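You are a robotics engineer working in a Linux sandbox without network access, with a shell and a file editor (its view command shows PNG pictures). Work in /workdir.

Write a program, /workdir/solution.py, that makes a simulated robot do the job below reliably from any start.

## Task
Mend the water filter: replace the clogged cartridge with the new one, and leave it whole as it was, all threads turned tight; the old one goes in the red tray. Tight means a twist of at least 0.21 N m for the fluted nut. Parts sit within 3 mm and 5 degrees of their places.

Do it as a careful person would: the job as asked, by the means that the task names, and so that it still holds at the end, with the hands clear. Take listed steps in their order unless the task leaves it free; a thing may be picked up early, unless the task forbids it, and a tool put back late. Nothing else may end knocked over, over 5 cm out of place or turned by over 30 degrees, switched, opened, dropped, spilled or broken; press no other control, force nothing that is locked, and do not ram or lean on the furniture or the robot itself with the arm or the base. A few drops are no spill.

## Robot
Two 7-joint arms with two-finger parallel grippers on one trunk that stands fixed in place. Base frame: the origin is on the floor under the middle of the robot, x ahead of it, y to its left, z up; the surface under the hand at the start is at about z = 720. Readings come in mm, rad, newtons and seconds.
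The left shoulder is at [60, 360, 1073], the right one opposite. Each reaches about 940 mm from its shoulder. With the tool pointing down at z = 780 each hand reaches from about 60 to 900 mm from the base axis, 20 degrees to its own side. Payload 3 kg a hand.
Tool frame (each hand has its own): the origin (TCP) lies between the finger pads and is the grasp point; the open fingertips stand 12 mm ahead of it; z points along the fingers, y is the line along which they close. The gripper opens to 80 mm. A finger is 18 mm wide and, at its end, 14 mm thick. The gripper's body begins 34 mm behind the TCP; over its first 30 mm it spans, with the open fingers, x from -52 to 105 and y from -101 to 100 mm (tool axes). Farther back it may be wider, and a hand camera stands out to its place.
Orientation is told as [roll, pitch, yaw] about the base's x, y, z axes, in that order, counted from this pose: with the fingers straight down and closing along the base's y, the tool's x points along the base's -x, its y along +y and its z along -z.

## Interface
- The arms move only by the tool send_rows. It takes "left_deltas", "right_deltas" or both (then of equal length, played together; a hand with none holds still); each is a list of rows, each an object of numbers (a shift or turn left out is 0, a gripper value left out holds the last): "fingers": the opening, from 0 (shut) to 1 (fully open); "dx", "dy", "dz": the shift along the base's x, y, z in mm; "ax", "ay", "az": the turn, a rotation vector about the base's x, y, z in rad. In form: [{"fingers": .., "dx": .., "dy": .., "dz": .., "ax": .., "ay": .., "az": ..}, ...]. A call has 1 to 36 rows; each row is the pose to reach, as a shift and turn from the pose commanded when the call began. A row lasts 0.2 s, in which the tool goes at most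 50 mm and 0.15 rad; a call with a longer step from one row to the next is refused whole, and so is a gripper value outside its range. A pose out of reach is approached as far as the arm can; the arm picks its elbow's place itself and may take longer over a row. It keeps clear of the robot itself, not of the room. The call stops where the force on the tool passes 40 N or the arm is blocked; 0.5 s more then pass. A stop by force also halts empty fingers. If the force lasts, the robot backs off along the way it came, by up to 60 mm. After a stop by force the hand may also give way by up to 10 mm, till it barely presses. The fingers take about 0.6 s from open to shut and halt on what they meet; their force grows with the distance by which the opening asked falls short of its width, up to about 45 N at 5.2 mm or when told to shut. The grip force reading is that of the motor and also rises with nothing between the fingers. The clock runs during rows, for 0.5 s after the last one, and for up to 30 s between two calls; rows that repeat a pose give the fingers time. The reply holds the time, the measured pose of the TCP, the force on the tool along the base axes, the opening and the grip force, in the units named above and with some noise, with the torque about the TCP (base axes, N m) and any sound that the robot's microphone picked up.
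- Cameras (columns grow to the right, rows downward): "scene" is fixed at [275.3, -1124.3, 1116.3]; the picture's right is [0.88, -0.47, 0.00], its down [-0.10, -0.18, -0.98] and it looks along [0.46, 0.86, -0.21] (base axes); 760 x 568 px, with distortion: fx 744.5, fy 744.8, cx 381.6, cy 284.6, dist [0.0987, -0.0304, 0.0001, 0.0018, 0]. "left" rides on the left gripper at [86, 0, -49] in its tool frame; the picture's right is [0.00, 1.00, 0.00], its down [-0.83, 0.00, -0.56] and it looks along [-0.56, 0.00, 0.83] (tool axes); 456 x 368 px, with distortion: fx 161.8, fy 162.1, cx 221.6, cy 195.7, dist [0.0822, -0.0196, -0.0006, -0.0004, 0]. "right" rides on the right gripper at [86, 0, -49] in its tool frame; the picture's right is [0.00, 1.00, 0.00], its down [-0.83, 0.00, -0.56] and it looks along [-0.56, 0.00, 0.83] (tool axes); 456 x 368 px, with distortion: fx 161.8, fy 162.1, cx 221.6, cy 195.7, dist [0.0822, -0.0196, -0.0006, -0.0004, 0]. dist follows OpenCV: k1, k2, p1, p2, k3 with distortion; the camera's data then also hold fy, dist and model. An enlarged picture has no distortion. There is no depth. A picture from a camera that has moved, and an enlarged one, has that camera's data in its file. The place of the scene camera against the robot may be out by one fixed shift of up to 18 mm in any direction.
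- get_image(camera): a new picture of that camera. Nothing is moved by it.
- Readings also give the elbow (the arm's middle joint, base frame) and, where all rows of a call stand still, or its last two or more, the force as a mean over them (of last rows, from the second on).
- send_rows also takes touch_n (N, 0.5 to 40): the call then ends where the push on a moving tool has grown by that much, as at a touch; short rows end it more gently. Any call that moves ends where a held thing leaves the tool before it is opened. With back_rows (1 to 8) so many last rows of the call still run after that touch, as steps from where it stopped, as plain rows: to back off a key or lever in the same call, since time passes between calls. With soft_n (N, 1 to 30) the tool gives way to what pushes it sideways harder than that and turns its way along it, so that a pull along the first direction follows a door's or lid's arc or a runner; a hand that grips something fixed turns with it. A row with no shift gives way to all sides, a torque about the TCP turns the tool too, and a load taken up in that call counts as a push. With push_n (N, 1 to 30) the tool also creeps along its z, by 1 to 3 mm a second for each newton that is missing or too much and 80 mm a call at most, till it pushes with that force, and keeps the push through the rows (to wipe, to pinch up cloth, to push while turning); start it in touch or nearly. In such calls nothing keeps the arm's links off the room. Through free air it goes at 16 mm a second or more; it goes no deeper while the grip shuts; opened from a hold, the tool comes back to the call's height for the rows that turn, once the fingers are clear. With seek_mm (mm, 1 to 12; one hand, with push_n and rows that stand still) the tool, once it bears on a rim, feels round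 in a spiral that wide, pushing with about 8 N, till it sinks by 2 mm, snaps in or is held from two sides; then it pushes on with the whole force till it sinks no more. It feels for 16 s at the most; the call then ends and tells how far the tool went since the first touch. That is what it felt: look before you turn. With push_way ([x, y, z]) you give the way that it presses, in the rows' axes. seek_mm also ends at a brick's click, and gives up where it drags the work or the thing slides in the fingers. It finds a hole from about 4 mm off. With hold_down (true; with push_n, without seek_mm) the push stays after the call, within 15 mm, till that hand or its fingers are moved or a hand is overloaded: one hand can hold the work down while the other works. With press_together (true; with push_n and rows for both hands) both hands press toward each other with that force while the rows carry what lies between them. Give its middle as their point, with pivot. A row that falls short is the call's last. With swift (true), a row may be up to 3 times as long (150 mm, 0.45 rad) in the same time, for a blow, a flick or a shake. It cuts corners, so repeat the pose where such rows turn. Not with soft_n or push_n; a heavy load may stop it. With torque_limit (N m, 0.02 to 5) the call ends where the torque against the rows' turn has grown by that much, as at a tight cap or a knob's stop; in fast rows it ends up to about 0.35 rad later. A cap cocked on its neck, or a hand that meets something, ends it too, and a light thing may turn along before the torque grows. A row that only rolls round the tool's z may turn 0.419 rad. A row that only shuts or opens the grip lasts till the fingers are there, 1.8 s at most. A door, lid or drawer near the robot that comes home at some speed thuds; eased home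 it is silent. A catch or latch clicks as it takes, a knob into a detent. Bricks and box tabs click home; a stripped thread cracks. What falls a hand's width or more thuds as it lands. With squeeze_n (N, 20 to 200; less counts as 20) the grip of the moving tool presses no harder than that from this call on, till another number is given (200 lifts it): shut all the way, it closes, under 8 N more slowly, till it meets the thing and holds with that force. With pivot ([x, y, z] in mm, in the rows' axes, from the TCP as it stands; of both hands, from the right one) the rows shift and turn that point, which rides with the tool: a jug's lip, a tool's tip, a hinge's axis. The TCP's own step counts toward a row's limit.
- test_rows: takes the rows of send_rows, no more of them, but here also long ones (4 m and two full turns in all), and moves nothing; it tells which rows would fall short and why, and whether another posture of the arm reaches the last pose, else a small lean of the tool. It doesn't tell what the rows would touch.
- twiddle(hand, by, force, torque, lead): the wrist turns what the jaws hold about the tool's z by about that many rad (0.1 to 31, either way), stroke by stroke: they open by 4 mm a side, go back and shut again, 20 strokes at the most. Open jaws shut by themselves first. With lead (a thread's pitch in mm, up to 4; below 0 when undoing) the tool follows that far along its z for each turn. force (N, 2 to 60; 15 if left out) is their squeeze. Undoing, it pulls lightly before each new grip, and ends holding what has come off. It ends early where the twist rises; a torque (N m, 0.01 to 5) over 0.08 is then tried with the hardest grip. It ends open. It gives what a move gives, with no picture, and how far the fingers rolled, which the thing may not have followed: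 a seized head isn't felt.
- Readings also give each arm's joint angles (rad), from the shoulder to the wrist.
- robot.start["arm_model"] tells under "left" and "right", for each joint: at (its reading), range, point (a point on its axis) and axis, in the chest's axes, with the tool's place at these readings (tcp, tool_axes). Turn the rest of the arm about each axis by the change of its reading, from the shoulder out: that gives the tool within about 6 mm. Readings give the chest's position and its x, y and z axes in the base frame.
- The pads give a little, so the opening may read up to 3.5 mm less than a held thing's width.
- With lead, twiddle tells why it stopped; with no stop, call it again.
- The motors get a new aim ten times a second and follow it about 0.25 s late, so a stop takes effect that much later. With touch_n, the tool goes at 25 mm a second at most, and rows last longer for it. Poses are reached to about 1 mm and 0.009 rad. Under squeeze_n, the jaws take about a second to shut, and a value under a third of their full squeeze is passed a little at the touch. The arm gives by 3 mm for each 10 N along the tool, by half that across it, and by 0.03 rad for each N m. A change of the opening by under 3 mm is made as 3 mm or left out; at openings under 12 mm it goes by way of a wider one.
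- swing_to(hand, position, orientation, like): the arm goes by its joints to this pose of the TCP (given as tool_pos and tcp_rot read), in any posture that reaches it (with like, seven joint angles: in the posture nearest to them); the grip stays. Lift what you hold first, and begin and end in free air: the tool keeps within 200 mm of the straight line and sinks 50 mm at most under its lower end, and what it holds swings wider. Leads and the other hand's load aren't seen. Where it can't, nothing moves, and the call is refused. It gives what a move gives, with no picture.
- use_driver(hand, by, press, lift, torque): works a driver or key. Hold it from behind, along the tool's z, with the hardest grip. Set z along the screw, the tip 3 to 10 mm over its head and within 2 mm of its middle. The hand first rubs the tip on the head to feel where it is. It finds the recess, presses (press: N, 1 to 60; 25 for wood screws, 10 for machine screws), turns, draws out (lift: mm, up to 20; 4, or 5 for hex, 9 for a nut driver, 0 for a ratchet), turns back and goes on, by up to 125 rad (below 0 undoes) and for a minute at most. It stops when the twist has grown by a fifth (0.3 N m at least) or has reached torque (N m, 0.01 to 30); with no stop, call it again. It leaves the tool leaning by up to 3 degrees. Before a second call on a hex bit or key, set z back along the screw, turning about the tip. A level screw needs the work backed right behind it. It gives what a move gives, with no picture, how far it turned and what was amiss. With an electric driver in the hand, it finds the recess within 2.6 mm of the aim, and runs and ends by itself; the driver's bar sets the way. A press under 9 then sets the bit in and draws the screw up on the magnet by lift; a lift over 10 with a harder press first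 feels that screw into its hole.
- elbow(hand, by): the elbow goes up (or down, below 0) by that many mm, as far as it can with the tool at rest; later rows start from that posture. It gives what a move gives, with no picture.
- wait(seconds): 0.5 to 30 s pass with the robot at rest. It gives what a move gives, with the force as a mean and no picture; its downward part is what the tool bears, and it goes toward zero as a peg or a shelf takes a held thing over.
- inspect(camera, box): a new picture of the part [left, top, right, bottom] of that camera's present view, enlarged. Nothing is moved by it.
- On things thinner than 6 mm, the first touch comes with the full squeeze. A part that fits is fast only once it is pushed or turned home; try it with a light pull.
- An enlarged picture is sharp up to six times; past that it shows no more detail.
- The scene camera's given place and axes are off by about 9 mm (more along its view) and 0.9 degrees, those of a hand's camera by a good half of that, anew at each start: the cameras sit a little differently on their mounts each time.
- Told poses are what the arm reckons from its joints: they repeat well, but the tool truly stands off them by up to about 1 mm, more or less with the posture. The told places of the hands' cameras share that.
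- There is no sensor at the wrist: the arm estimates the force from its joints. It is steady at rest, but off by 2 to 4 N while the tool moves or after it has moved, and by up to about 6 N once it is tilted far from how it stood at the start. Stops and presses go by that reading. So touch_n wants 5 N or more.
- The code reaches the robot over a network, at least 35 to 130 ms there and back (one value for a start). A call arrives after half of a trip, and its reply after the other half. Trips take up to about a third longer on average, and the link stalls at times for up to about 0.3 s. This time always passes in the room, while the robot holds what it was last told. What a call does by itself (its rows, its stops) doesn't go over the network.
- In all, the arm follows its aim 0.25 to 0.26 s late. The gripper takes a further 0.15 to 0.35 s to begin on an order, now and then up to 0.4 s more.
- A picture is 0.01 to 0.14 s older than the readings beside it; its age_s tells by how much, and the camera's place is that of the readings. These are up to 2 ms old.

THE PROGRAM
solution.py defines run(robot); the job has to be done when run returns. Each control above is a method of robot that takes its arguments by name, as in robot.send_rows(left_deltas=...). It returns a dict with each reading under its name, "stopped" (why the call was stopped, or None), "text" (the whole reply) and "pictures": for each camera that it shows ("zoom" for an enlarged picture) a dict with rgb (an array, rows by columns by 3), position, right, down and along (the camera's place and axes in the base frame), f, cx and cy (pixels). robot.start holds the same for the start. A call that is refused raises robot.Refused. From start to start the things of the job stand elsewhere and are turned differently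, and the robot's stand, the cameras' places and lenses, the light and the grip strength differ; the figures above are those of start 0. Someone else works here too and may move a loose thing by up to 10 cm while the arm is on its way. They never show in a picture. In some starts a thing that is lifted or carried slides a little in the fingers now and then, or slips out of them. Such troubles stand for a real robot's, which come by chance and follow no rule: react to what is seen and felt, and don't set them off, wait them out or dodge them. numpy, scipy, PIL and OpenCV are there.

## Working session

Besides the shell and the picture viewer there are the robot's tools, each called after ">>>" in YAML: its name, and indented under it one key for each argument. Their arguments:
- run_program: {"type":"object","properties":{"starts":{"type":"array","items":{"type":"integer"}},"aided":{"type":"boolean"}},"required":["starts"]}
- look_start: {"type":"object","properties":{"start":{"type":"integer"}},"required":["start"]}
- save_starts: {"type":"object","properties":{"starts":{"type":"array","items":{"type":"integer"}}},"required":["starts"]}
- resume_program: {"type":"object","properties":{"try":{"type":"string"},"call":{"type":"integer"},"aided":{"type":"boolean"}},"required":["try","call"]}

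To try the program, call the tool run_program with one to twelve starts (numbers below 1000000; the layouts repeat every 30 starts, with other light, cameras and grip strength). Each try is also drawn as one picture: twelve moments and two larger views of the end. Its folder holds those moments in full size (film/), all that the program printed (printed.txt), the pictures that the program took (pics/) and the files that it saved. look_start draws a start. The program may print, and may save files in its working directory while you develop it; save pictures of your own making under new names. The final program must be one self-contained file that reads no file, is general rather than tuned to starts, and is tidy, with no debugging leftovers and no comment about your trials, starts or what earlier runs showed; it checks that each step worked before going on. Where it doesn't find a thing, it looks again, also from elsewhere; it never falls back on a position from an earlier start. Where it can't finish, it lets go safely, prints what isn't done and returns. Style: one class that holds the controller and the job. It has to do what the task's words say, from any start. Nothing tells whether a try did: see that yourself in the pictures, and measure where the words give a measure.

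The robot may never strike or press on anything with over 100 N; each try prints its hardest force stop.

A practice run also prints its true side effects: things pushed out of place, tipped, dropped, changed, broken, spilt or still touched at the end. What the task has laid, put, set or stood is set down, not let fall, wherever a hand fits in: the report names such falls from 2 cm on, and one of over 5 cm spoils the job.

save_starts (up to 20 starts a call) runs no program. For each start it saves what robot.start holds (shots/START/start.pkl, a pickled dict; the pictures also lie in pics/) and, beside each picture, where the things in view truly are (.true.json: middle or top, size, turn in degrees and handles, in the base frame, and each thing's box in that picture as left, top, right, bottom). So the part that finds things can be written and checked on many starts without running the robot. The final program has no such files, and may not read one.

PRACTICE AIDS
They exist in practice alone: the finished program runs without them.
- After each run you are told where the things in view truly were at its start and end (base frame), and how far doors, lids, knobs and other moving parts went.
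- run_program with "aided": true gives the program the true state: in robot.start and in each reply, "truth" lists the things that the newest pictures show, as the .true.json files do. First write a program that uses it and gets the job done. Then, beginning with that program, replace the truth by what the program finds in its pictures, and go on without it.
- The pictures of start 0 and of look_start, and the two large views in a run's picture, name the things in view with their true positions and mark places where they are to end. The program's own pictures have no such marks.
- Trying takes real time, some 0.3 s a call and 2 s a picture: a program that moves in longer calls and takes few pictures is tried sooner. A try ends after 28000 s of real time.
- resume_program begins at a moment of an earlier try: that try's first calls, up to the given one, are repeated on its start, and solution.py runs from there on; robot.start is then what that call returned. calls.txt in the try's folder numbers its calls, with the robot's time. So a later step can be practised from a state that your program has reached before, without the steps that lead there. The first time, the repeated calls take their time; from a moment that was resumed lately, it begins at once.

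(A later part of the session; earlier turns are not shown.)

```bash
cd /workdir && sed -n 530,745p dev/job.py
```

```text
        self.above_rod = 0.0

    def search_table(self, name):
        """Looks for a part from one overview after the other. Returns whether it was found."""
        tried = []
        for view in OVERVIEWS:
            leads = [lead for pic in self.overview(view) for lead in patches(pic, name, self.known_balls(name))]
            for _, point in sorted(leads, key=lambda lead: -lead[0])[:5]:
                if np.linalg.norm(point - self.base) < 700 and all(np.linalg.norm(point - old) > 15 for old in tried):
                    tried.append(point)
                    if self.identify(name, point):
                        return True
        return False

    def gauge_load(self):
        """Measures how the part sits in the fingers."""
        held, hand = self.held, self.held.grip.hand
        radius, height = size_of(held.name)
        tcp, tool = self.pose(hand)
        foot, axis = tcp + tool @ held.foot, tool @ held.axis
        pic = self.look(hand, foot + height / 2 * axis, np.hypot(radius, height / 2) + 8, mask_load=False)
        for shift, lean in (((3, 3, 4), 0.06), ((5, 5, 12), 0.4)):
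            fit = fit_shape(pic, SHAPES[held.name], foot, axis, shift, lean, pic.tool[:, 1], pic.tcp)
            if fit.score > 0.55:
                held.foot, held.axis = (fit.foot - pic.tcp) @ pic.tool, fit.axis @ pic.tool
                return

    # ---- Planning ----

    def known_balls(self, skip):
        """Balls that stand for the rod, what is on it, and the loose parts but one."""
        balls = [balls_along(self.base + np.outer([40, 75, 110, 135, 158], UP), 7),
                 balls_along(self.base + 25 * level(np.radians(np.arange(0, 360, 45))) + 27 * UP, 12)]
        balls += [part_balls(name, self.base + SEATS[name] * UP, UP) for name in self.stack[1:]]
        if skip in CARTRIDGES:
            balls.append(self.base_balls())
        balls += [part_balls(name, part.spot + foot_offset(name, part.axis), part.axis)
                  for name, part in self.parts.items() if name != skip]
        return np.vstack(balls)

    def base_balls(self):
        rim = self.base + 50 * level(np.radians(np.arange(0, 360, 24))) + 12 * UP
        inlet = self.base + 80 * level(self.spout + INLET_ANGLE) + 11 * UP
        return np.vstack([balls_along(rim, 17), np.r_[inlet, 10], balls_along(spout_points(self.base, self.spout), 7)])

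    def in_tray(self, offsets):
        middle, heading = self.tray
        return middle + np.array(offsets) @ level(heading + np.array([0, np.pi / 2]))

    def obstacles(self, skip, at_rod):
        """Balls for all that the arm has to stay clear of. At the rod, that and what is on it don't count."""
        rim = [(x, y) for x in np.linspace(-72, 72, 9) for y in (-52, 52)]
        rim += [(x, y) for x in (-72, 72) for y in np.linspace(-34, 34, 5)]
        known = self.known_balls(skip)
        if at_rod:
            known = known[np.linalg.norm((known[:, :3] - self.base)[:, :2], axis=1) > 1]
        return np.vstack([known, self.base_balls(), balls_along(self.in_tray(rim) + 23 * UP, 8)])

    def margins(self, hand, name, spots, axis, angles, at_rod=False, hold=None):
        """The reach and room (mm, 30 at most) left to a hand that holds a part at each of the spots."""
        offset, width = grip_point(name, axis, angles[0], hold)
        tcp, opening = beside(hand, spots, offset), opening_for(name, width)
        outer, inner = np.minimum(arm_posture(hand, tcp, angles[0])[2:],
                                  arm_posture(hand, tcp + (CRUISE - spots[:, 2:]) * UP, angles[0])[2:])
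        floor = 15 * (offset[2] - hand_hang(angles, opening))
        margins = np.minimum(np.minimum(3 * (outer - 3), inner), min(floor, 30))
        open_ = margins > 0
        if open_.any():
            room = arm_room(hand, tcp[open_], angles, opening, self.obstacles(name, at_rod)).min(1)
            margins[open_] = np.minimum(margins[open_], room)
        return margins

    def grips(self, name, part):
        """The ways to take a part as it rests that a hand has reach and room for."""
        on_rod = name in self.stack
        for hand in SIDES:
            axis = part.axis @ turn(bearing(hand, part.spot) * UP)
            for start, ends, then, hold, strain in ways_to_take(hand, name, axis, on_rod):
                if fits_in_hand(name, axis, start, hold):
                    margin = self.margins(hand, name, part.spot[None], axis, start, on_rod, hold)[0]
                    if margin > 0:
                        yield SimpleNamespace(hand=hand, start=np.array(start), ends=ends, axis=then, hold=hold,
                                              margin=margin, strain=strain + 3 * abs(start[1]))

    def final_spots(self, name, site):
        """Where a part may end on the rod or in the tray, and how good each place is."""
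        if site == "rod":
            return self.base[None] + SEATS[name] * UP, np.zeros(1)
        shifts = list(itertools.product((-34, -17, 0, 17, 34), (-14, 0, 14)))
        return self.in_tray(shifts) + TRAY_FLOOR * UP, -0.25 * np.linalg.norm(shifts, axis=1)

    def parking_spots(self, name, axis):
        """Bare places for a part, and how good each is: roomy, near, and out of the cartridges' way."""
        radius, height = size_of(name)
        bare = cv2.morphologyEx(self.bare.astype(np.uint8), cv2.MORPH_CLOSE, np.ones((3, 3)))
        space = 5 * cv2.distanceTransform(np.pad(bare, 1), cv2.DIST_L2, 3)[1:-1, 1:-1][::3, ::3].ravel()
        spots, balls = self.grid[::3, ::3].reshape(-1, 3), self.obstacles(name, False)
        space = np.minimum(space, (np.linalg.norm(spots[:, None, :2] - balls[:, :2], axis=2) - balls[:, 3]).min(1))
        space -= radius if abs(axis[2]) > UPRIGHT else max(radius, GRIPS[name].balance)
        distance = np.linalg.norm(spots - self.base, axis=1)
        usable = (space > 8) & (distance < 700)
        spots, worth = spots[usable], (0.5 * np.minimum(space, 60) - 0.04 * distance)[usable]
        if name not in CARTRIDGES and self.placed.get("new") != "rod":
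            places = [self.base + SEATS["old"] * UP] + [self.parts[n].spot for n in CARTRIDGES if n in self.parts]
            angles, room = np.radians([45, 0]), np.full(len(spots), 30.0)
            tops = np.c_[spots, np.zeros(len(spots))] + part_balls(name, np.zeros(3), UP)[-1]
            for hand, place in itertools.product(SIDES, places):
                tcp = beside(hand, place[None], grip_point("new", UP, angles[0])[0])
                if arm_posture(hand, tcp, angles[0])[2] > 0:
                    room = np.minimum(room, arm_room(hand, tcp, angles, 62, tops)[0])
            worth += room
        return spots, worth

    def onward(self, hand, name, spots, axis):
        """The margin of the move that would follow if a part were set down at each of the spots."""
        settings, best = GRIPS[name], np.full(len(spots), -1.0)
        if axis[2] > UPRIGHT:
            site = "tray" if name == "old" else "rod"
            for taker, pitch in itertools.product(SIDES, np.radians(settings.table if name == "old" else settings.rod)):
                there = self.margins(taker, name, self.final_spots(name, site)[0], UP, (pitch, 0), site == "rod").max()
                if there > 0:
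                    best = np.maximum(best, np.minimum(there, self.margins(taker, name, spots, UP, (pitch, 0))))
        elif abs(axis[1]) < 0.1 and axis[0] > 0.5:
            for pitch in np.radians(settings.stood) - swing_up(name, axis):
                best = np.maximum(best, self.margins(hand, name, spots, axis, (pitch, 0), hold=settings.end))
        return best

    def moves_to(self, name, grip, site, spots, worth, ends):
        """For each of the hand's angles, the best spot at which to put down a part that is held with this grip."""
        usual = np.radians(GRIPS[name].rod[0]) if site == "rod" or name in self.stack else 0
        for end in ends:
            margins = self.margins(grip.hand, name, spots, grip.axis, end, site == "rod", grip.hold)
            if (margins > 0).any():
                strain = 20 * abs(end[0] - usual) + 3 * abs(end[1]) + grip.strain
                merits = np.where(margins > 0, worth + comfort(margins) + comfort(grip.margin) - strain, -np.inf)
                k = merits.argmax()
                yield SimpleNamespace(name=name, grip=grip, site=site, spot=spots[k], angles=np.array(end),
                                      merit=merits[k], margin=min(margins[k], grip.margin))

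    def direct_moves(self, name, site, grips):
        """Moves straight to the rod or the tray; an upside-down part goes to the other hand first."""
        for grip in grips:
            if grip.axis[2] < -UPRIGHT:
                yield SimpleNamespace(name=name, grip=grip, site="hand", margin=grip.margin,
                                      merit=comfort(grip.margin) - 20 * grip.start[0])
            elif grip.axis[2] > UPRIGHT:
                ends = [end for end in grip.ends if site == "tray"
                        or (end[1] == 0 and round(np.degrees(end[0])) in GRIPS[name].rod)]
                yield from self.moves_to(name, grip, site, *self.final_spots(name, site), ends)

    def table_moves(self, name, grips):
        """Moves to the table, each with the margin of the move that could follow it."""
        prospects = {}
        for grip in grips:
            key = (grip.hand, *np.round(grip.axis, 2))
            if key not in prospects:
                spots, worth = self.parking_spots(name, grip.axis)
                onward = self.onward(grip.hand, name, spots, grip.axis)
                far = np.maximum(np.hypot(*from_shoulder(grip.hand, spots).T[:2]) - 680, 0)
                prospects[key] = spots, worth - 0.1 * far + np.where(onward > 0, 300 + comfort(onward), 0)
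            spots, worth = prospects[key]
            yield from self.moves_to(name, grip, "table", spots, worth + 400 * grip.axis[2], grip.ends)

    def plan(self, name, site):
        """A part's next move: to the site if one grip does that well, else to where the next move gets further."""
        if self.held:
            grips = [self.held.grip]
        else:
            part = self.parts.get(name) or SimpleNamespace(spot=self.base + SEATS[name] * UP, axis=UP)
            ranked = sorted(self.grips(name, part), key=lambda grip: comfort(grip.margin) - grip.strain)
            grips = list({(grip.hand, grip.start[0], tuple(grip.ends)): grip for grip in ranked}.values())
        direct = best_of(self.direct_moves(name, site, grips)) if site != "table" else None
        if direct and direct.margin >= 8:
            return direct
        detour = best_of(self.table_moves(name, grips))
        if not detour:
            return direct
        onward = self.onward(detour.grip.hand, name, detour.spot[None], detour.grip.axis)[0]
        if direct:
            return detour if min(detour.margin, onward) > direct.margin + 4 else direct
        standing = name in self.parts and self.parts[name].axis[2] > UPRIGHT
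        return None if standing and site != "table" and onward <= 0 else detour

    def plan_clearing(self, name, site):
        """A move of another loose part, the one that keeps the hands from moving this one."""
        for other in [other for other in self.parts if other != name and not self.held]:
            part = self.parts.pop(other)
            freed = self.plan(name, site)
            self.parts[other] = part
            move = freed and self.plan(other, "table")
            if move:
                return move
        return None

    # ---- Handling ----

    def note_load(self, name, grip, width, foot, axis, planned_axis):
        """Notes where the part sits in the frame of the hand that has just gripped it."""
        position, tool = self.pose(grip.hand)
        self.held = SimpleNamespace(name=name, grip=grip, width=width, foot=(foot - position) @ tool,
                                    axis=axis @ tool, planned_axis=planned_axis)

    def has_load(self):
        return abs(self.gap(self.held.grip.hand) - self.held.width) < 6

    def check_load(self):
        if not self.has_load():
            raise RuntimeError(f"the {LABELS[self.held.name]} is not in the fingers")

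    def reach_for(self, name, hand, angles, hold=None):
        """Looks at a part and brings the open fingers round it. Returns its foot, axis and width."""
        if name in self.stack:
            base = self.view_rod(hand, angles)
            foot = self.sight_on_seat(hand, name)
            if foot is None:
                foot = self.sight_on_rod(hand, name)
```

```bash
cd /workdir && cat dev/vis.py
```

```text
import contextlib
import itertools
from types import SimpleNamespace

import cv2
import numpy as np
from scipy.ndimage import gaussian_filter1d, gaussian_gradient_magnitude
from scipy.spatial.transform import Rotation

UP = np.array([0.0, 0.0, 1.0])
TABLE = 720.0

# Each part is a pile of rings about its axis: radius, bottom, top and kind. A "line" is a circle on a face.
SHAPES = {
    "base": [(65.5, 3, 19.4, "solid"), (35.9, 28.2, 35.9, "solid"), (30.8, 36, 36, "line"),
             (4, 28, 162.8, "solid"), (3, 164, 164, "line")],
    "old": [(22.3, 0, 7.35, "solid"), (22, 7.35, 77.65, "solid"), (22.3, 77.65, 85, "solid"),
            (7, 0, 0, "line"), (7, 85, 85, "line")],
    "cap": [(19, 0, 9, "solid"), (12, 9, 14, "solid"), (5.1, 0, 0, "line"), (5.1, 14, 14, "line")],
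    "housing": [(29, 0, 100, "clear"), (29, 100, 108, "solid"), (17, 108, 124, "solid"), (5, 124, 124, "line")],
    "nut": [(9.1, 0, 6, "solid"), (14.8, 6.4, 15.4, "fluted"), (13.76, 6, 6, "line"), (13.76, 17, 17, "line"),
            (5.2, 0, 0, "line"), (5.2, 17, 17, "line"), (4.3, 16.3, 16.3, "line")],
}
SHAPES["new"] = SHAPES["old"]
CARTRIDGES = ("old", "new")
SEATS = {"base": 0, "old": 28, "new": 28, "cap": 113, "housing": 28, "nut": 152}
SPOUT = np.array([(54, 30), (64, 48), (75, 58), (85, 70), (85, 84), (85, 98), (85, 110), (90, 121),
                  (100, 125), (110, 125), (120, 125), (130, 124)], float)
INLET_ANGLE = np.radians(100)
WORK_CENTRE, WORK_HALF = (730, -50), (310, 650)
# The colours that give a part away, the area (mm^2) that they cover, and their place along its axis.
MARKS = {"nut": (["black"], 800, 10), "cap": (["black"], 1200, 6), "housing": (["blue"], 2300, 111),
         "old": (["brown", "blue"], 3000, 45), "new": (["pale", "blue"], 3300, 45)}
# The slopes (degrees) at which a long part is sought when it may lean on something.
PROPPED_SLOPES = {"housing": (-30, -15, 0, 15, 30, 68), "old": (0, 14, 28, 45, 62, 78), "new": (0, 14, 28, 45, 62, 78)}


def unit(v):
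    return v / np.maximum(np.linalg.norm(v, axis=-1, keepdims=True), 1e-9)


def level(heading):
    return np.stack([np.cos(heading), np.sin(heading), 0 * heading], -1)


def turn(vector):
    return Rotation.from_rotvec(vector).as_matrix()


def stack(names):
    return [(r, lo + SEATS[n], hi + SEATS[n], c) for n in names for r, lo, hi, c in SHAPES[n]]


def project(pic, points):
    local = (points - pic.eye) @ pic.axes.T
    return pic.centre + pic.f * local[..., :2] / np.maximum(local[..., 2:], 1.0)


def sample(image, pixels, blend=cv2.INTER_LINEAR):
    flat = pixels.reshape(-1, 2).astype(np.float32)
    grid = np.resize(flat, (len(flat) // 1024 + 1, 1024, 2))
    values = cv2.remap(image, grid, None, blend, borderMode=cv2.BORDER_REPLICATE)
    return values.reshape((-1,) + image.shape[2:])[:len(flat)].reshape(pixels.shape[:-1] + image.shape[2:])


def hand_boxes(gap):
    """Opposite corners of the pads, the fingers and the palm in the tool frame."""
    boxes = [((-22, -100, -50), (22, 100, -33))]
    for side in (-1, 1):
        for (x0, y0, z0), (x1, y1, z1) in (((-10, -1, -10), (10, 15, 13)), ((-12, 5, -34), (12, 28, -10))):
            boxes.append(((x0, side * (y0 + gap / 2), z0), (x1, side * (y1 + gap / 2), z1)))
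    return [np.array(box, float) for box in boxes]


def hidden_by_hand(pic, points):
    start = (points - pic.tcp) @ pic.tool
    ray = (pic.eye - pic.tcp) @ pic.tool - start
    ray[np.abs(ray) < 1e-6] = 1e-6
    hidden = np.zeros(len(points), bool)
    for low, high in pic.boxes:
        a, b = (low - start) / ray, (high - start) / ray
        enter, leave = np.minimum(a, b).max(1), np.maximum(a, b).min(1)
        hidden |= (enter < leave) & (leave > 0)
    return hidden


def outline(pic, shape, foot, axis):
    """Points on the edges of a shape that the camera sees, the edges' normals, and how exact each edge is."""
    sight = pic.eye - foot
    eye_z = sight @ axis
    near = unit(sight - eye_z * axis + 1e-6)
    eye = np.array([sight @ near, 0, eye_z])
    points, tangents, trust = [], [], []
    for r, lo, hi, kind in shape:
        angle = np.linspace(0, 2 * np.pi, int(14 * r ** 0.6), endpoint=False)
        for z in {lo, hi}:
            points.append(np.c_[r * np.cos(angle), r * np.sin(angle), z + 0 * angle])
            tangents.append(np.c_[-np.sin(angle), np.cos(angle), 0 * angle])
        if hi > lo and eye[0] > r:
            z = np.linspace(lo + 1, hi - 1, int((hi - lo) ** 0.8))
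            for side in (-1, 1):
                x = r * r / eye[0]
                points.append(np.c_[x + 0 * z, side * np.sqrt(r * r - x * x) + 0 * z, z])
                tangents.append(np.tile(UP, (len(z), 1)))
        trust += [0.03 if kind == "fluted" else 1.0] * (sum(map(len, points)) - len(trust))
    points, tangents = np.vstack(points), np.vstack(tangents)
    ray = eye - points
    ray[np.abs(ray[:, 2]) < 1e-6, 2] = 1e-6
    seen = np.ones(len(points), bool)
    closest = -(points[:, :2] * ray[:, :2]).sum(1) / (ray[:, :2] ** 2).sum(1)
    for r, lo, hi, kind in shape:
        if kind not in ("line", "clear"):
            a, b = (lo + 0.02 - points[:, 2]) / ray[:, 2], (hi - 0.02 - points[:, 2]) / ray[:, 2]
            enter, leave = np.maximum(np.minimum(a, b), 0), np.minimum(np.maximum(a, b), 1)
            nearest = points[:, :2] + np.clip(closest, enter, leave)[:, None] * ray[:, :2]
            seen &= (enter >= leave) | (np.linalg.norm(nearest, axis=1) > r - 0.05)
    basis = np.array([near, np.cross(axis, near), axis])
    points, tangents = foot + points @ basis, tangents @ basis
    pixels = project(pic, points)
    seen &= ((pixels > 4) & (pixels < pic.size - 5)).all(1) & ~hidden_by_hand(pic, points)
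    points, tangents = points[seen], tangents[seen]
    along = unit(project(pic, points + 0.1 * tangents) - pixels[seen])
    return points, np.c_[-along[:, 1], along[:, 0]], np.array(trust)[seen]


def edge_offsets(pic, points, normals, reach):
    """How far (mm) along each normal the nearest clear edge lies, and how clear it is (0 to 1)."""
    scale = pic.f / ((points - pic.eye) @ pic.axes[2])
    span = max(reach * np.median(scale), 2.0)
    steps = np.arange(-np.ceil(span) - 3, np.ceil(span) + 3.1, 0.5)
    along = np.c_[normals[:, 1], -normals[:, 0]]
    pixels = (project(pic, points)[:, None, None] + normals[:, None, None] * steps[:, None, None]
              + along[:, None, None] * np.arange(-2, 3)[:, None])
    profile = sample(pic.tone, pixels).mean(2)
    profile /= profile.mean(1, keepdims=True)
    slope = 2 * np.linalg.norm(gaussian_filter1d(profile, 2.0, axis=1, order=1), axis=2)
    peak = np.zeros_like(slope, bool)
    peak[:, 1:-1] = (slope[:, 1:-1] >= slope[:, :-2]) & (slope[:, 1:-1] > slope[:, 2:])
    clarity = slope ** 2 / (slope ** 2 + pic.grain ** 2)
    merit = peak * (np.abs(steps) <= span) * clarity * slope ** 0.3 * np.exp(-(steps / span) ** 2)
    rows, best = np.arange(len(points)), np.clip(merit.argmax(1), 1, len(steps) - 2)
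    a, b, c = (slope[rows, best + k] for k in (-1, 0, 1))
    offset = steps[best] + 0.25 * np.clip((a - c) / np.minimum(a - 2 * b + c, -1e-9), -1, 1)
    return offset / scale, clarity[rows, best] * (merit[rows, best] > 0)


def edge_terms(pic, shape, foot, axis, reach):
    """Edge points, the direction in space that each one measures, its misfit (mm) and weight, and a score."""
    points, normals, trust = outline(pic, shape, foot, axis)
    if not len(points):
        return points, points, trust, trust, 0.0
    offsets, clarity = edge_offsets(pic, points, normals, reach)
    local = (points - pic.eye) @ pic.axes.T
    senses = np.c_[normals, -(normals * local[:, :2]).sum(1) / local[:, 2]] @ pic.axes
    score = (clarity * (np.abs(offsets) < 0.4)) @ trust / max(trust.sum(), 100)
    score *= min(edge_support(pic, points, normals) / 0.3, 1)
    return points, senses, offsets, clarity * trust, score


def robust_step(jacobian, offsets, clarity, width, drift, sigma):
    """Least-squares step that shuns outliers; drift is how far the unknowns are from their prior."""
    step = np.zeros(len(sigma))
    for _ in range(5):
        weight = clarity / (1 + ((offsets - jacobian @ step) / width) ** 2) ** 2 / 0.6 ** 2
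        normal = jacobian.T @ (jacobian * weight[:, None]) + np.diag(sigma ** -2.0)
        step = np.linalg.solve(normal, jacobian.T @ (weight * offsets) - drift / sigma ** 2)
    return step


def edge_support(pic, points, normals):
    """Mean edge strength under each set of points."""
    pixels = project(pic, points)
    xx, xy, yy = np.moveaxis(sample(pic.edges, pixels, cv2.INTER_NEAREST), -1, 0)
    nx, ny = normals.T
    across = nx * nx * xx + 2 * nx * ny * xy + ny * ny * yy
    return (np.maximum(4 * across - 3 * (xx + yy), 0) / (xx + yy + pic.grain ** 2)).mean(-1)


def fit_shape(pic, shape, foot, axis, shift, lean=0.0, hinge=None, pivot=None):
    """Pose of a shape in a close picture. It is sought within shift (x, y, z in mm) of foot,
    and within lean (rad) of axis, turned about the hinge through pivot."""
    shift = np.array(shift, float)
    pivot = foot if pivot is None else pivot
    hinge = np.array([0.0, 1.0, 0.0]) if hinge is None else hinge
    stride = max(1.0, (np.prod(2 * shift + 1) * (1 + lean / 0.012) / 12000) ** (1 / 3))
    grid = np.array(list(itertools.product(*(np.arange(-(s // stride), s // stride + 1) * stride
                                             for s in shift))))
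    trials = []
    for angle in np.linspace(-lean, lean, 1 + 2 * int(lean / 0.02)):
        swing = turn(hinge * angle)
        start = pivot + swing @ (foot - pivot)
        points, normals, _ = outline(pic, shape, start, swing @ axis)
        if len(points) < 30:
            continue
        skip = slice(None, None, len(points) // 250 + 1)
        support = edge_support(pic, points[skip] + grid[:, None], normals[skip])
        trials.append((support.max(), start + grid[support.argmax()], swing @ axis))
    if not trials:
        return SimpleNamespace(foot=foot, axis=axis, score=0.0)
    _, found, way = max(trials, key=lambda t: t[0])
    sigma = np.r_[np.maximum(shift, 0.2), np.full(3, max(lean, 1e-5))]
    for reach in (1.5 * stride, 1.2, 0.8, 0.6, 0.6):
        points, senses, offsets, clarity, score = edge_terms(pic, shape, found, way, reach)
        jacobian = np.c_[senses, np.cross(points - found, senses)]
        step = robust_step(jacobian, offsets, clarity, reach / 2,
                           np.r_[found - foot, np.cross(axis, way)], sigma)
        found, way = found + step[:3], turn(step[3:]) @ way
    return SimpleNamespace(foot=found, axis=way, score=score)


def aim(pic, error):
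    """Places a picture's camera, given the error of its mount (shift and turn in its own axes)."""
    pic.eye = pic.told_eye + error[:3] @ pic.told_axes
    pic.axes = turn(error[3:]).T @ pic.told_axes


def make_picture(raw, tcp, tool, boxes, error, tint):
    tone = raw["rgb"].astype(np.float32) + 20
    soft = cv2.GaussianBlur(np.log(tone), (0, 0), 1.3)
    gx, gy = (cv2.Sobel(soft, cv2.CV_32F, *order, scale=1 / 8) for order in ((1, 0), (0, 1)))
    edges = np.dstack([(gx * gx).sum(2), (gx * gy).sum(2), (gy * gy).sum(2)])
    pic = SimpleNamespace(
        rgb=raw["rgb"], tone=tone, edges=cv2.GaussianBlur(edges, (0, 0), 1.0), grain=0.02,
        f=raw["f"], centre=np.array([raw["cx"], raw["cy"]]), size=np.array(tone.shape[1::-1]),
        told_eye=np.array(raw["position"], float),
        told_axes=np.array([raw["right"], raw["down"], raw["along"]], float),
        tcp=tcp, tool=tool, boxes=boxes, tint=tint)
    aim(pic, error)
    pic.clear = np.full(tone.shape[:2], 255, np.uint8)
    for low, high in boxes:
        corners = tcp + np.array(list(itertools.product(*zip(low, high)))) @ tool.T
        cv2.fillConvexPoly(pic.clear, cv2.convexHull(np.round(project(pic, corners)).astype(np.int32)), 0)
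    return pic


def solve_mount(pics, shape, foot):
    """Error of a hand camera's mount, from several views of one upright shape."""
    sigma = np.array([5, 5, 5, 0.01, 0.01, 0.01, 20, 20, 1.0])
    state = np.zeros(9)
    fits = [fit_shape(pic, shape, foot, UP, (25, 25, 12)) for pic in pics]
    terms = [edge_terms(pic, shape, fit.foot, UP, 0.6) for pic, fit in zip(pics, fits)]
    for round_ in range(8):
        rows, misses, weights, scores = [], [], [], []
        for pic, fit, seen in zip(pics, fits, terms):
            if round_ == 0:
                points, senses, offsets, clarity, score = seen
                offsets, width = offsets + senses @ (fit.foot - foot), 3.0
            else:
                width = max(0.3, 1.2 - 0.2 * round_)
                points, senses, offsets, clarity, score = edge_terms(pic, shape, foot + state[6:], UP, 2 * width)
            rows.append(np.c_[-senses @ pic.axes.T, -np.cross(points - pic.eye, senses) @ pic.axes.T, senses])
            misses.append(offsets)
            weights.append(clarity)
            scores.append(score)
        state += robust_step(np.vstack(rows), np.hstack(misses), np.hstack(weights), width, state, sigma)
        for pic in pics:
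            aim(pic, state[:6])
    return state[:6], foot + state[6:], scores


def soft_step(x):
    return 0.5 + 0.5 * np.tanh(x)


def log_colours(pic):
    return np.log(cv2.GaussianBlur(pic.rgb.astype(np.float32), (0, 0), 0.6) + 8)


def table_tint(pic):
    """The table's colour as this camera sees it, from a picture that shows the middle of the table."""
    points = table_grid(WORK_CENTRE, (140, 380), 6).reshape(-1, 3)
    return np.median(sample(log_colours(pic), project(pic, points[in_view(pic, points)])), axis=0)


def colour_maps(pic):
    """How well each pixel fits each colour, judged against the table's blue."""
    if not hasattr(pic, "colours"):
        colours = log_colours(pic) - pic.tint
        table = np.abs(colours[..., 0] - colours[..., 2]) < 0.15
        if table.sum() > 500:
            colours -= np.median(colours[table], axis=0)
        red, light, blue = np.moveaxis(colours, 2, 0)
        warmth = red - blue
        is_red = soft_step((red - light - 1.0) / 0.1)
        grey = soft_step((warmth - 0.28) / 0.08) * soft_step((1.05 - warmth) / 0.12)
        pic.colours = {
            "table": soft_step((0.2 - np.abs(warmth)) / 0.04) * soft_step((light + 0.8) / 0.1),
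            "pale": grey * soft_step((light + 0.35) / 0.15),
            "black": (soft_step((warmth - 0.15) / 0.1) * soft_step((-0.45 - light) / 0.12)
                      * soft_step((0.53 - red + light) / 0.06)),
            "blue": soft_step((-0.15 - warmth) / 0.08),
            "brown": soft_step((warmth - 0.7) / 0.12) * (1 - is_red) * soft_step((0.3 - light) / 0.1),
            "red": is_red}
    return pic.colours


def in_view(pic, points):
    pixels = project(pic, points)
    inside = ((pixels >= 0) & (pixels < pic.size - 1)).all(-1) & ((points - pic.eye) @ pic.axes[2] > 1)
    return inside & (sample(pic.clear, pixels, cv2.INTER_NEAREST) > 0)


def colour_at(pic, colour, points):
    return sample(colour_maps(pic)[colour], project(pic, points))


def colour_share(pic, colour, points):
    """The share of the points in view, in each row of points, that have the colour."""
    seen = in_view(pic, points)
    return (colour_at(pic, colour, points) * seen).sum(-1) / np.maximum(seen.sum(-1), points.shape[-2] / 2)


def colours_agree(pic, name, fit):
    """Whether the near side of a fitted shape has the part's colour. Of the cartridges, the brown one is clogged."""
    r, lo, hi, _ = max((ring for ring in SHAPES[name] if ring[3] != "clear"),
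                       key=lambda ring: ring[0] ** 2 * (ring[2] - ring[1]))
    sight = pic.eye - fit.foot
    near = unit(sight - (sight @ fit.axis) * fit.axis)
    points = np.array([fit.foot + z * fit.axis + 0.8 * r * turn(angle * fit.axis) @ near
                       for z in np.linspace(lo, hi, 7)[1:-1] for angle in np.linspace(-0.8, 0.8, 5)])
    if name in CARTRIDGES:
        return (colour_share(pic, "brown", points) > 0.25) == (name == "old")
    return colour_share(pic, MARKS[name][0][0], points) > 0.1


def disc_score(pic, feet):
    """For each place, how well the picture shows the near side of the filter's pale disc there."""
    toward = np.arctan2(*(pic.eye - feet).T[1::-1])
    rim = level(toward[:, None] + np.radians(np.arange(-120, 121, 20)))
    return (colour_share(pic, "pale", feet[:, None] + 53 * rim + 23 * UP)
            * colour_share(pic, "table", feet[:, None] + 80 * rim + 5 * UP))


def at_height(pic, pixel, z):
    ray = np.r_[(pixel - pic.centre) / pic.f, 1] @ pic.axes
    return pic.eye + ray * (z - pic.eye[2]) / min(ray[2], -0.05)


def patches(pic, name, balls):
    """Likelihood and middle of each patch that may be the part, lying or standing; the balls hide known things."""
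    colours, area, station = MARKS[name]
    maps, known = colour_maps(pic), np.zeros_like(pic.clear)
    sphere = unit(np.array([v for v in itertools.product((-1, 0, 1), repeat=3) if any(v)], float))
    for *middle, radius in balls[(balls[:, :3] - pic.eye) @ pic.axes[2] > 60]:
        cv2.fillConvexPoly(known, cv2.convexHull(project(pic, middle + (radius + 3) * sphere).astype(np.int32)), 1)
    mask = (sum(maps[colour] for colour in colours) > 0.5) & (pic.clear > 0) & (known == 0)
    mask = cv2.morphologyEx(mask.astype(np.uint8), cv2.MORPH_CLOSE, np.ones((3, 3)))
    count, labels, stats, middles = cv2.connectedComponentsWithStats(
        cv2.morphologyEx(mask, cv2.MORPH_OPEN, np.ones((3, 3))))
    ground = np.maximum(np.maximum(maps["table"], maps["red"]), 0.7 * known)
    found = []
    for k, height in itertools.product(range(1, count), (25, station) if name == "housing" else (25,)):
        point = at_height(pic, middles[k], TABLE + height)
        scale = (point - pic.eye) @ pic.axes[2] / pic.f
        size = stats[k, cv2.CC_STAT_AREA] * scale ** 2 * (unit(point - pic.eye) @ pic.axes[2])
        if 0.15 < size / area < 4:
            distance = scale * cv2.distanceTransform((labels != k).astype(np.uint8), cv2.DIST_L2, 3)
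            around = ground[(distance > 6) & (distance < 24)].mean()
            if around > 0.4:
                found.append((around * np.exp(-np.log(size / area) ** 2 / 1.5), point))
    return sorted(found, key=lambda patch: -patch[0])


def resting_axes(name):
    """The ways a part can come to rest: its axis, and how far round the vertical that may be off."""
    axes = [(UP, 0.0)] + ([(-UP, 0.0)] if name in ("cap", "nut") else [])
    for slope in (0, np.pi / 4) if name == "nut" else (0,):
        for heading in np.radians(np.arange(-75, 90 if name in CARTRIDGES else 270, 30)):
            axes.append((np.cos(slope) * level(heading) + np.sin(slope) * UP, 0.27))
    return axes


def depth_below(name, axis):
    """How far a part's lowest point lies under its foot."""
    across = np.hypot(*axis[:2])
    return max(r * across - z * axis[2] for r, lo, hi, _ in SHAPES[name] for z in (lo, hi))


def fit_patch(pic, name, pixel, floor):
    """The resting pose of a part that fits best where its patch of colour lies."""
    station, fits = MARKS[name][2], []
    for axis, spread in resting_axes(name):
        anchor = at_height(pic, pixel, floor + depth_below(name, axis) + station * axis[2])
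        fit = fit_shape(pic, SHAPES[name], anchor - station * axis, axis, (13, 13, 3), spread, UP, anchor)
        fit.axis = np.r_[np.hypot(*axis[:2]) * unit(fit.axis[:2]), axis[2]]
        fit.score -= 0.08 * max(abs(fit.foot[2] - depth_below(name, axis) - floor) - 2, 0)
        fits.append(fit)
    return max(fits, key=lambda fit: fit.score)


def fit_propped(pic, name, pixel):
    """The pose of a long part that may be partly hidden or lean on something, sought by the rims of its blue ends."""
    station, shape, guesses = MARKS[name][2], [ring for ring in SHAPES[name] if ring[3] != "clear"], []
    rims = gaussian_gradient_magnitude(colour_maps(pic)["blue"], 2 * pic.f / (pic.eye[2] - TABLE))
    shifts = (table_grid((0, 0), (44, 44), 4) - TABLE * UP).reshape(-1, 3)
    for slope, heading, floor in itertools.product(np.radians(PROPPED_SLOPES[name]), np.radians(np.arange(0, 360, 20)),
                                                   (TABLE, TABLE + SEATS["old"])):
        axis = np.cos(slope) * level(heading) + np.sin(slope) * UP
        anchor = at_height(pic, pixel, floor + depth_below(name, axis) + station * axis[2])
        edges = outline(pic, shape, anchor - station * axis, axis)[0][::3]
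        if len(edges):
            cover = sample(rims, project(pic, edges + shifts[:, None])).sum(1) / (len(edges) + 100)
            guesses.append((cover.max(), anchor + shifts[cover.argmax()], axis))
    fits = [fit_shape(pic, SHAPES[name], anchor - station * axis, axis, (7, 7, 14), 0.2, UP, anchor)
            for _, anchor, axis in sorted(guesses, key=lambda guess: -guess[0])[:30]]
    fits = [fit_shape(pic, SHAPES[name], fit.foot, fit.axis, (4, 4, 4), 0.2, unit(np.cross(UP, fit.axis)),
                      fit.foot + station * fit.axis) for fit in sorted(fits, key=lambda fit: -fit.score)[:5]]
    return max(fits, key=lambda fit: fit.score, default=SimpleNamespace(score=0.0))


def table_grid(centre, half, step):
    x, y = np.meshgrid(*(c + np.arange(-h, h + 1, step) for c, h in zip(centre, half)), indexing="ij")
    return np.dstack([x, y, np.full(x.shape, TABLE)])


def find_tray(pic):
    """Middle and heading of the red tray, if the picture shows all of it."""
    grid = table_grid(WORK_CENTRE, WORK_HALF, 3) + 22 * UP
    red = (colour_at(pic, "red", grid) > 0.5) & in_view(pic, grid)
    count, labels = cv2.connectedComponents(cv2.dilate(red.astype(np.uint8), np.ones((7, 7))))
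    for k in range(1, count):
        cells = grid[red & (labels == k)][:, :2].astype(np.float32)
        middle, (a, b), angle = cv2.minAreaRect(cells)
        corners = np.c_[cv2.boxPoints((middle, (a + 6, b + 6), angle)), np.full(4, TABLE + 22)]
        if 135 < max(a, b) < 190 and 98 < min(a, b) < 150 and in_view(pic, corners).all():
            return np.r_[middle, TABLE], np.radians(angle + (90 if a < b else 0))
    return None


def spout_points(foot, heading):
    return foot + np.outer(SPOUT[:, 0], level(heading)) + np.outer(SPOUT[:, 1], UP)


def spout_score(pic, foot, heading):
    """How much a thin tube and the inlet stub stand out from the table at this heading."""
    tube = spout_points(foot, heading)[2:]
    pixels = project(pic, tube)
    along = unit(np.gradient(pixels, axis=0))
    across = np.c_[-along[:, 1], along[:, 0]] * pic.f / ((tube - pic.eye) @ pic.axes[2])[:, None]
    other = 1 - colour_maps(pic)["table"]
    inner = np.max([sample(other, pixels + k * across) for k in (-3, 0, 3)], axis=0)
    outer = np.max([sample(other, pixels + k * across) for k in (-11, 11)], axis=0)
    pale = colour_at(pic, "pale", foot + 11 * UP + 78 * level(heading + INLET_ANGLE + np.array([0, -0.2, 0.2])))
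    return (inner * (1 - outer) * in_view(pic, tube)).mean() + 0.3 * pale[0] * (1 - pale[1:].max())
```

```bash
cd /workdir && cat dev/debug.py dev/hook.py /tmp/cfg.py lg.sh; ls runs | tail -15
```

```text
import pickle as _pickle, time as _time, traceback as _tb
np.set_printoptions(precision=1, suppress=True, linewidth=200)
_LOG = open("log.txt", "w", buffering=1)
_S = SimpleNamespace(job=None, n=0, truth={})
_NAMES = {"nut": "fluted nut", "cap": "sealing cap", "housing": "clear filter housing", "old": "clogged cartridge", "new": "new cartridge"}


def _log(*a):
    print(f"[{_S.job.reading.get('clock', 0):.0f}s #{_S.n}]" if _S.job else "", *a, file=_LOG)


def _short(v):
    if isinstance(v, SimpleNamespace):
        return "{" + " ".join(f"{k}={_short(x)}" for k, x in vars(v).items() if k not in ("rgb", "tone", "edges", "clear", "colours", "ends")) + "}"
    if isinstance(v, (float, np.floating)):
        return f"{v:.2f}"
    if isinstance(v, np.ndarray) and v.size <= 6:
        return "[" + " ".join(f"{x:.2f}" if abs(x) < 4 else f"{x:.1f}" for x in v.ravel()) + "]"
    if isinstance(v, np.ndarray):
        return f"<{v.shape}>"
    if isinstance(v, (list, tuple)):
        return "(" + ",".join(_short(x) for x in v[:8]) + ")"
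    return str(v)


def _wrap(name):
    f = getattr(FilterRepair, name, None)
    if f is None:
        return

    def g(self, *a, **k):
        quiet = name in ("plan", "feel_down", "gauge_load", "slide_down")
        if not quiet:
            _log(name, _short(a))
        try:
            r = f(self, *a, **k)
        except RuntimeError as e:
            if not getattr(e, "seen", 0):
                e.seen = 1
                _log("!!", name, e)
                _S.said = getattr(_S, "said", []) + [str(e)[:40]]
                if _S.said.count(str(e)[:40]) <= 2:
                    print(f"#{_S.n} {name}: {'LEFT TOOL' if 'left the tool' in str(e) else str(e)[:130]}")
            raise
        if quiet:
            _log(name, _short(a[1:] if name == "candidates" else a), "->", _short(r), _short(self.held) if name == "gauge_load" else "")
        return r
    setattr(FilterRepair, name, g)


for _n in ("take", "set_down", "thread_on", "plan", "search_rod", "search_table", "calibrate", "feel_down", "gauge_load", "bring", "identify", "tighten", "take_stock", "find_base", "get_clear", "sight_part", "withdraw", "slide_down", "hand_over", "pass_load", "plan_clearing", "check_tray", "swing"):
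    _wrap(_n)
_call = FilterRepair.call


def _dbg_call(self, control, **k):
    _S.job = self
    r = _call(self, control, **k)
    _S.n += 1
    for t in r.get("truth") or []:
        if "centre" in t and control in ("inspect", "get_image"):
            old = _S.truth.get(t["name"])
            new = (t["centre"], t["tilt"], t["yaw"])
            if old is None or np.abs(np.subtract(old[0], new[0])).max() > 0.5 or abs(old[1] - new[1]) > 0.5 or abs(old[2] - new[2]) > 2:
                _log("   truth", t["name"], *new)
            _S.truth[t["name"]] = new
    h = k.get("hand") or ("left" if "left_deltas" in k else "right")
    if control == "twiddle" or r.get("stopped") or "seek_mm" in k:
        _log("  ", control, {a: b for a, b in k.items() if "deltas" not in a}, "STOP", r.get("stopped"), "pos", r[h + "_tool_pos"], "F", r[h + "_ft_force"], "T", r[h + "_ft_torque"], "gap", r[h + "_finger_gap"],
             [l for l in r["text"].split("\n") if l.startswith(("fingers rolled", "strokes", "sound", "micro", "heard"))])
    extra = [l for l in r["text"].split("\n") if not l.strip().startswith(("left", "right", "clock", "chest", "stop", "fingers rolled", "strokes")) and not l.startswith("stops so far")]
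    if extra and control not in ("inspect", "get_image"):
        _log("   text", extra)
    if control == "send_rows":
        q = r[h + "_joint angles"]
        if abs(abs(q[4]) - 1.7) > 0.25 and abs(q[4]) > 0.5 or q[5] < -0.56 or abs(q[2]) > 0.6:
            _log("   posture", h, q, r[h + "_tool_pos"], r[h + "_elbow"])
    return r


FilterRepair.call = _dbg_call
_fit, _solve, _look = fit_shape, solve_mount, FilterRepair.look


def _dbg_look(self, *a, **k):
    pic = _look(self, *a, **k)
    pic.n = _S.n
    _pickle.dump({k: v for k, v in vars(pic).items() if k not in ("tone", "edges", "clear")} | {"truth": dict(_S.truth)}, open(f"p{_S.n:03d}.pkl", "wb"))
    return pic


FilterRepair.look = _dbg_look


def fit_shape(pic, shape, foot, axis, shift, *a, **k):
    r = _fit(pic, shape, foot, axis, shift, *a, **k)
    if shift[0] != 25 and (shift[0] not in (7, 13) or r.score > 0.5):
        what = [n for n, s in SHAPES.items() if s is shape] or ["stack"]
        _log(f"   fit p{pic.n:03d}", what[-1], "foot", _short(r.foot), "d", _short(r.foot - foot), f"lean {np.degrees(np.arccos(min(1, r.axis[2]))):.1f} score {r.score:.2f}")
        im = cv2.resize(pic.rgb[..., ::-1], None, fx=1.5, fy=1.5, interpolation=cv2.INTER_CUBIC)
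        if r.score > 0:
            P, S, o, c, _ = edge_terms(pic, shape, r.foot, r.axis, 0.6)
            for u, oo, cc in zip(project(pic, P), o, c):
                cv2.circle(im, tuple(int(x) for x in (u + .5) * 1.5), 1, (0, 255, 0) if cc > .015 and abs(oo) < .4 else (0, 0, 255), -1)
        cv2.putText(im, f"{what[-1]} {r.score:.2f}", (4, 40), 0, 0.7, (0, 255, 255), 2)
        cv2.imwrite(f"f{pic.n:03d}.jpg", im)
    return r


def solve_mount(pics, shape, foot):
    r = _solve(pics, shape, foot)
    _log("   mount", _short(r[0][:3]), _short(np.degrees(r[0][3:])), "foot", _short(r[1]), _short(r[2]))
    return r


_run = run


def run(robot):
    try:
        _run(robot)
    except Exception:
        _log(_tb.format_exc())
        print(_tb.format_exc()[-300:])
    _log("END")
    import os
    _log(os.getcwd())


import os as _os, random as _random
_START = int(_os.getcwd().split("start")[-1])
_R = _random.Random(_START * 7 + _SEED)
_inner = FilterRepair.call
_count = {}
_made = []


def _hook_call(self, control, **k):
    key = next((a for a in k if a.endswith("_deltas")), None)
    if control == "send_rows" and self.held and key.startswith(self.held.grip.hand) and "touch_n" not in k:
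        rows = k[key]
        last = rows[-1]
        if np.linalg.norm([last.get(a, 0) for a in ("dx", "dy", "dz")]) > 30 and self.has_load():
            tag = (self.held.name, "on" if self.placed.get("old") == "tray" else "off")
            _count[tag] = _count.get(tag, 0) + 1
            spec = _DROPS.get(_START, {}).get(tag)
            if _START not in _DROPS and len(_made) < _MAX and _R.random() < _RATE:
                spec = (_count[tag], _R.random())
            if spec and spec[0] == _count[tag]:
                _made.append(1)
                n = max(1, int(spec[1] * len(rows)))
                rows = [dict(r) for r in rows[:n + 2]]
                rows[max(0, n - 2)]["fingers"] = min(1, (self.held.width + 12) / 80)
                rows += [dict(rows[-1], fingers=min(1, (self.held.width + 12) / 80))] * 2
                _inner(self, control, **{key: rows[:36]})
                r = _inner(self, control, **{key: [{"fingers": 0.0}] * 2})
                _log("   FORCED DROP", tag, spec, r[key[:-7] + "_tool_pos"], r[key[:-7] + "_finger_gap"])
                print("forced", tag)
                r = dict(r, stopped="the held thing left the tool")
                return r
    return _inner(self, control, **k)


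FilterRepair.call = _hook_call
_gauge = FilterRepair.gauge_load


def _hook_gauge(self):
    _gauge(self)
    bias = _BIAS.get(_START)
    if bias and self.placed.get("old") == "tray":
        self.held.foot = self.held.foot + np.array([bias[0], bias[1], 0]) @ self.pose(self.held.grip.hand)[1]


FilterRepair.gauge_load = _hook_gauge


_reach, _setdown, _sightb = FilterRepair.reach_for, FilterRepair.set_down, FilterRepair.sight_base
_seat = FilterRepair.sight_on_seat
_moved = {}


def _due(kind):
    _moved[kind] = _moved.get(kind, 0) + 1
    spec = _MOVES.get(_START, {}).get(kind)
    if spec and spec[0] == _moved[kind]:
        _log("   FORCED MOVE", kind, spec)
        print("moved", kind)
        return np.array([*spec[1], 0.0])


def _hook_sightb(self, hand):
    d = _due("base_before")
    if d is not None:
        self.base = self.base + d
    r = _sightb(self, hand)
    d = _due("base_after")
    if d is not None:
        self.base, r = self.base + d, r + d
    return r


def _hook_seat(self, hand, name):
    r = _seat(self, hand, name)
    d = _due("seat_after")
    if d is not None:
        self.base, r = self.base + d, r + d
    return r


def _hook_setdown(self, move):
    if move.site == "tray":
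        d = _due("tray")
        if d is not None:
            self.tray, move.spot = (self.tray[0] + d, self.tray[1]), move.spot + d
    return _setdown(self, move)


FilterRepair.sight_base, FilterRepair.sight_on_seat, FilterRepair.set_down = _hook_sightb, _hook_seat, _hook_setdown

_SEED, _RATE, _MAX = 2, 0.2, 3
_BIAS = {}
_DROPS = {60: {}, 61: {}, 62: {}, 63: {}, 64: {}, 65: {},
 32: {("new", "on"): (2, 0.0085)}, 35: {("new", "on"): (2, 0.6884631136032956)}, 23: {("housing", "off"): (2, 0.1)},
 53: {("nut", "off"): (1, 0.88)}, 45: {("housing", "on"): (1, 0.02)}}
_MOVES = {60: {"seat_after": (1, (-50, 30)), "tray": (1, (-40, 70))},
          61: {"seat_after": (2, (-20, -25)), "base_before": (7, (-60, 50))},
          62: {"seat_after": (4, (-30, 60)), "tray": (1, (-25, -25))},
          63: {"base_after": (5, (-30, 40)), "tray": (1, (-50, 0))},
          64: {"base_after": (9, (-20, -30)), "seat_after": (8, (-40, 40))},
          65: {"base_after": (11, (-35, -30)), "seat_after": (3, (-10, 25))}}
#!/bin/bash
# lg.sh run pattern nlines
awk -v p="$2" 'index($0,p){f=1} f' runs/$1/log.txt | sed -E 's/ends=\(\([^a-z]*\)\) //g; s/; the commanded pose[^p]*(pose now lies on the row.s line, as far along as the tool got|is now the measured one)?//; s/the force on the tool changed by as much as was asked/TOUCH/; s/stopped in row/row/; s/axis=\[0.00 0.00 1.00\] //g; s/now lies on the row.s line, as far along as the tool got//; s/grip=\{[^}]*\} //; s/planned_axis=.*//' | grep -v "stops so far" | cut -c1-${4:-200} | head -${3:-60}
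018_start52
018_start53
018_start54
019_start23
019_start32
019_start35
019_start45
019_start53
019_start55
019_start60
019_start61
019_start62
019_start63
019_start64
019_start65
```

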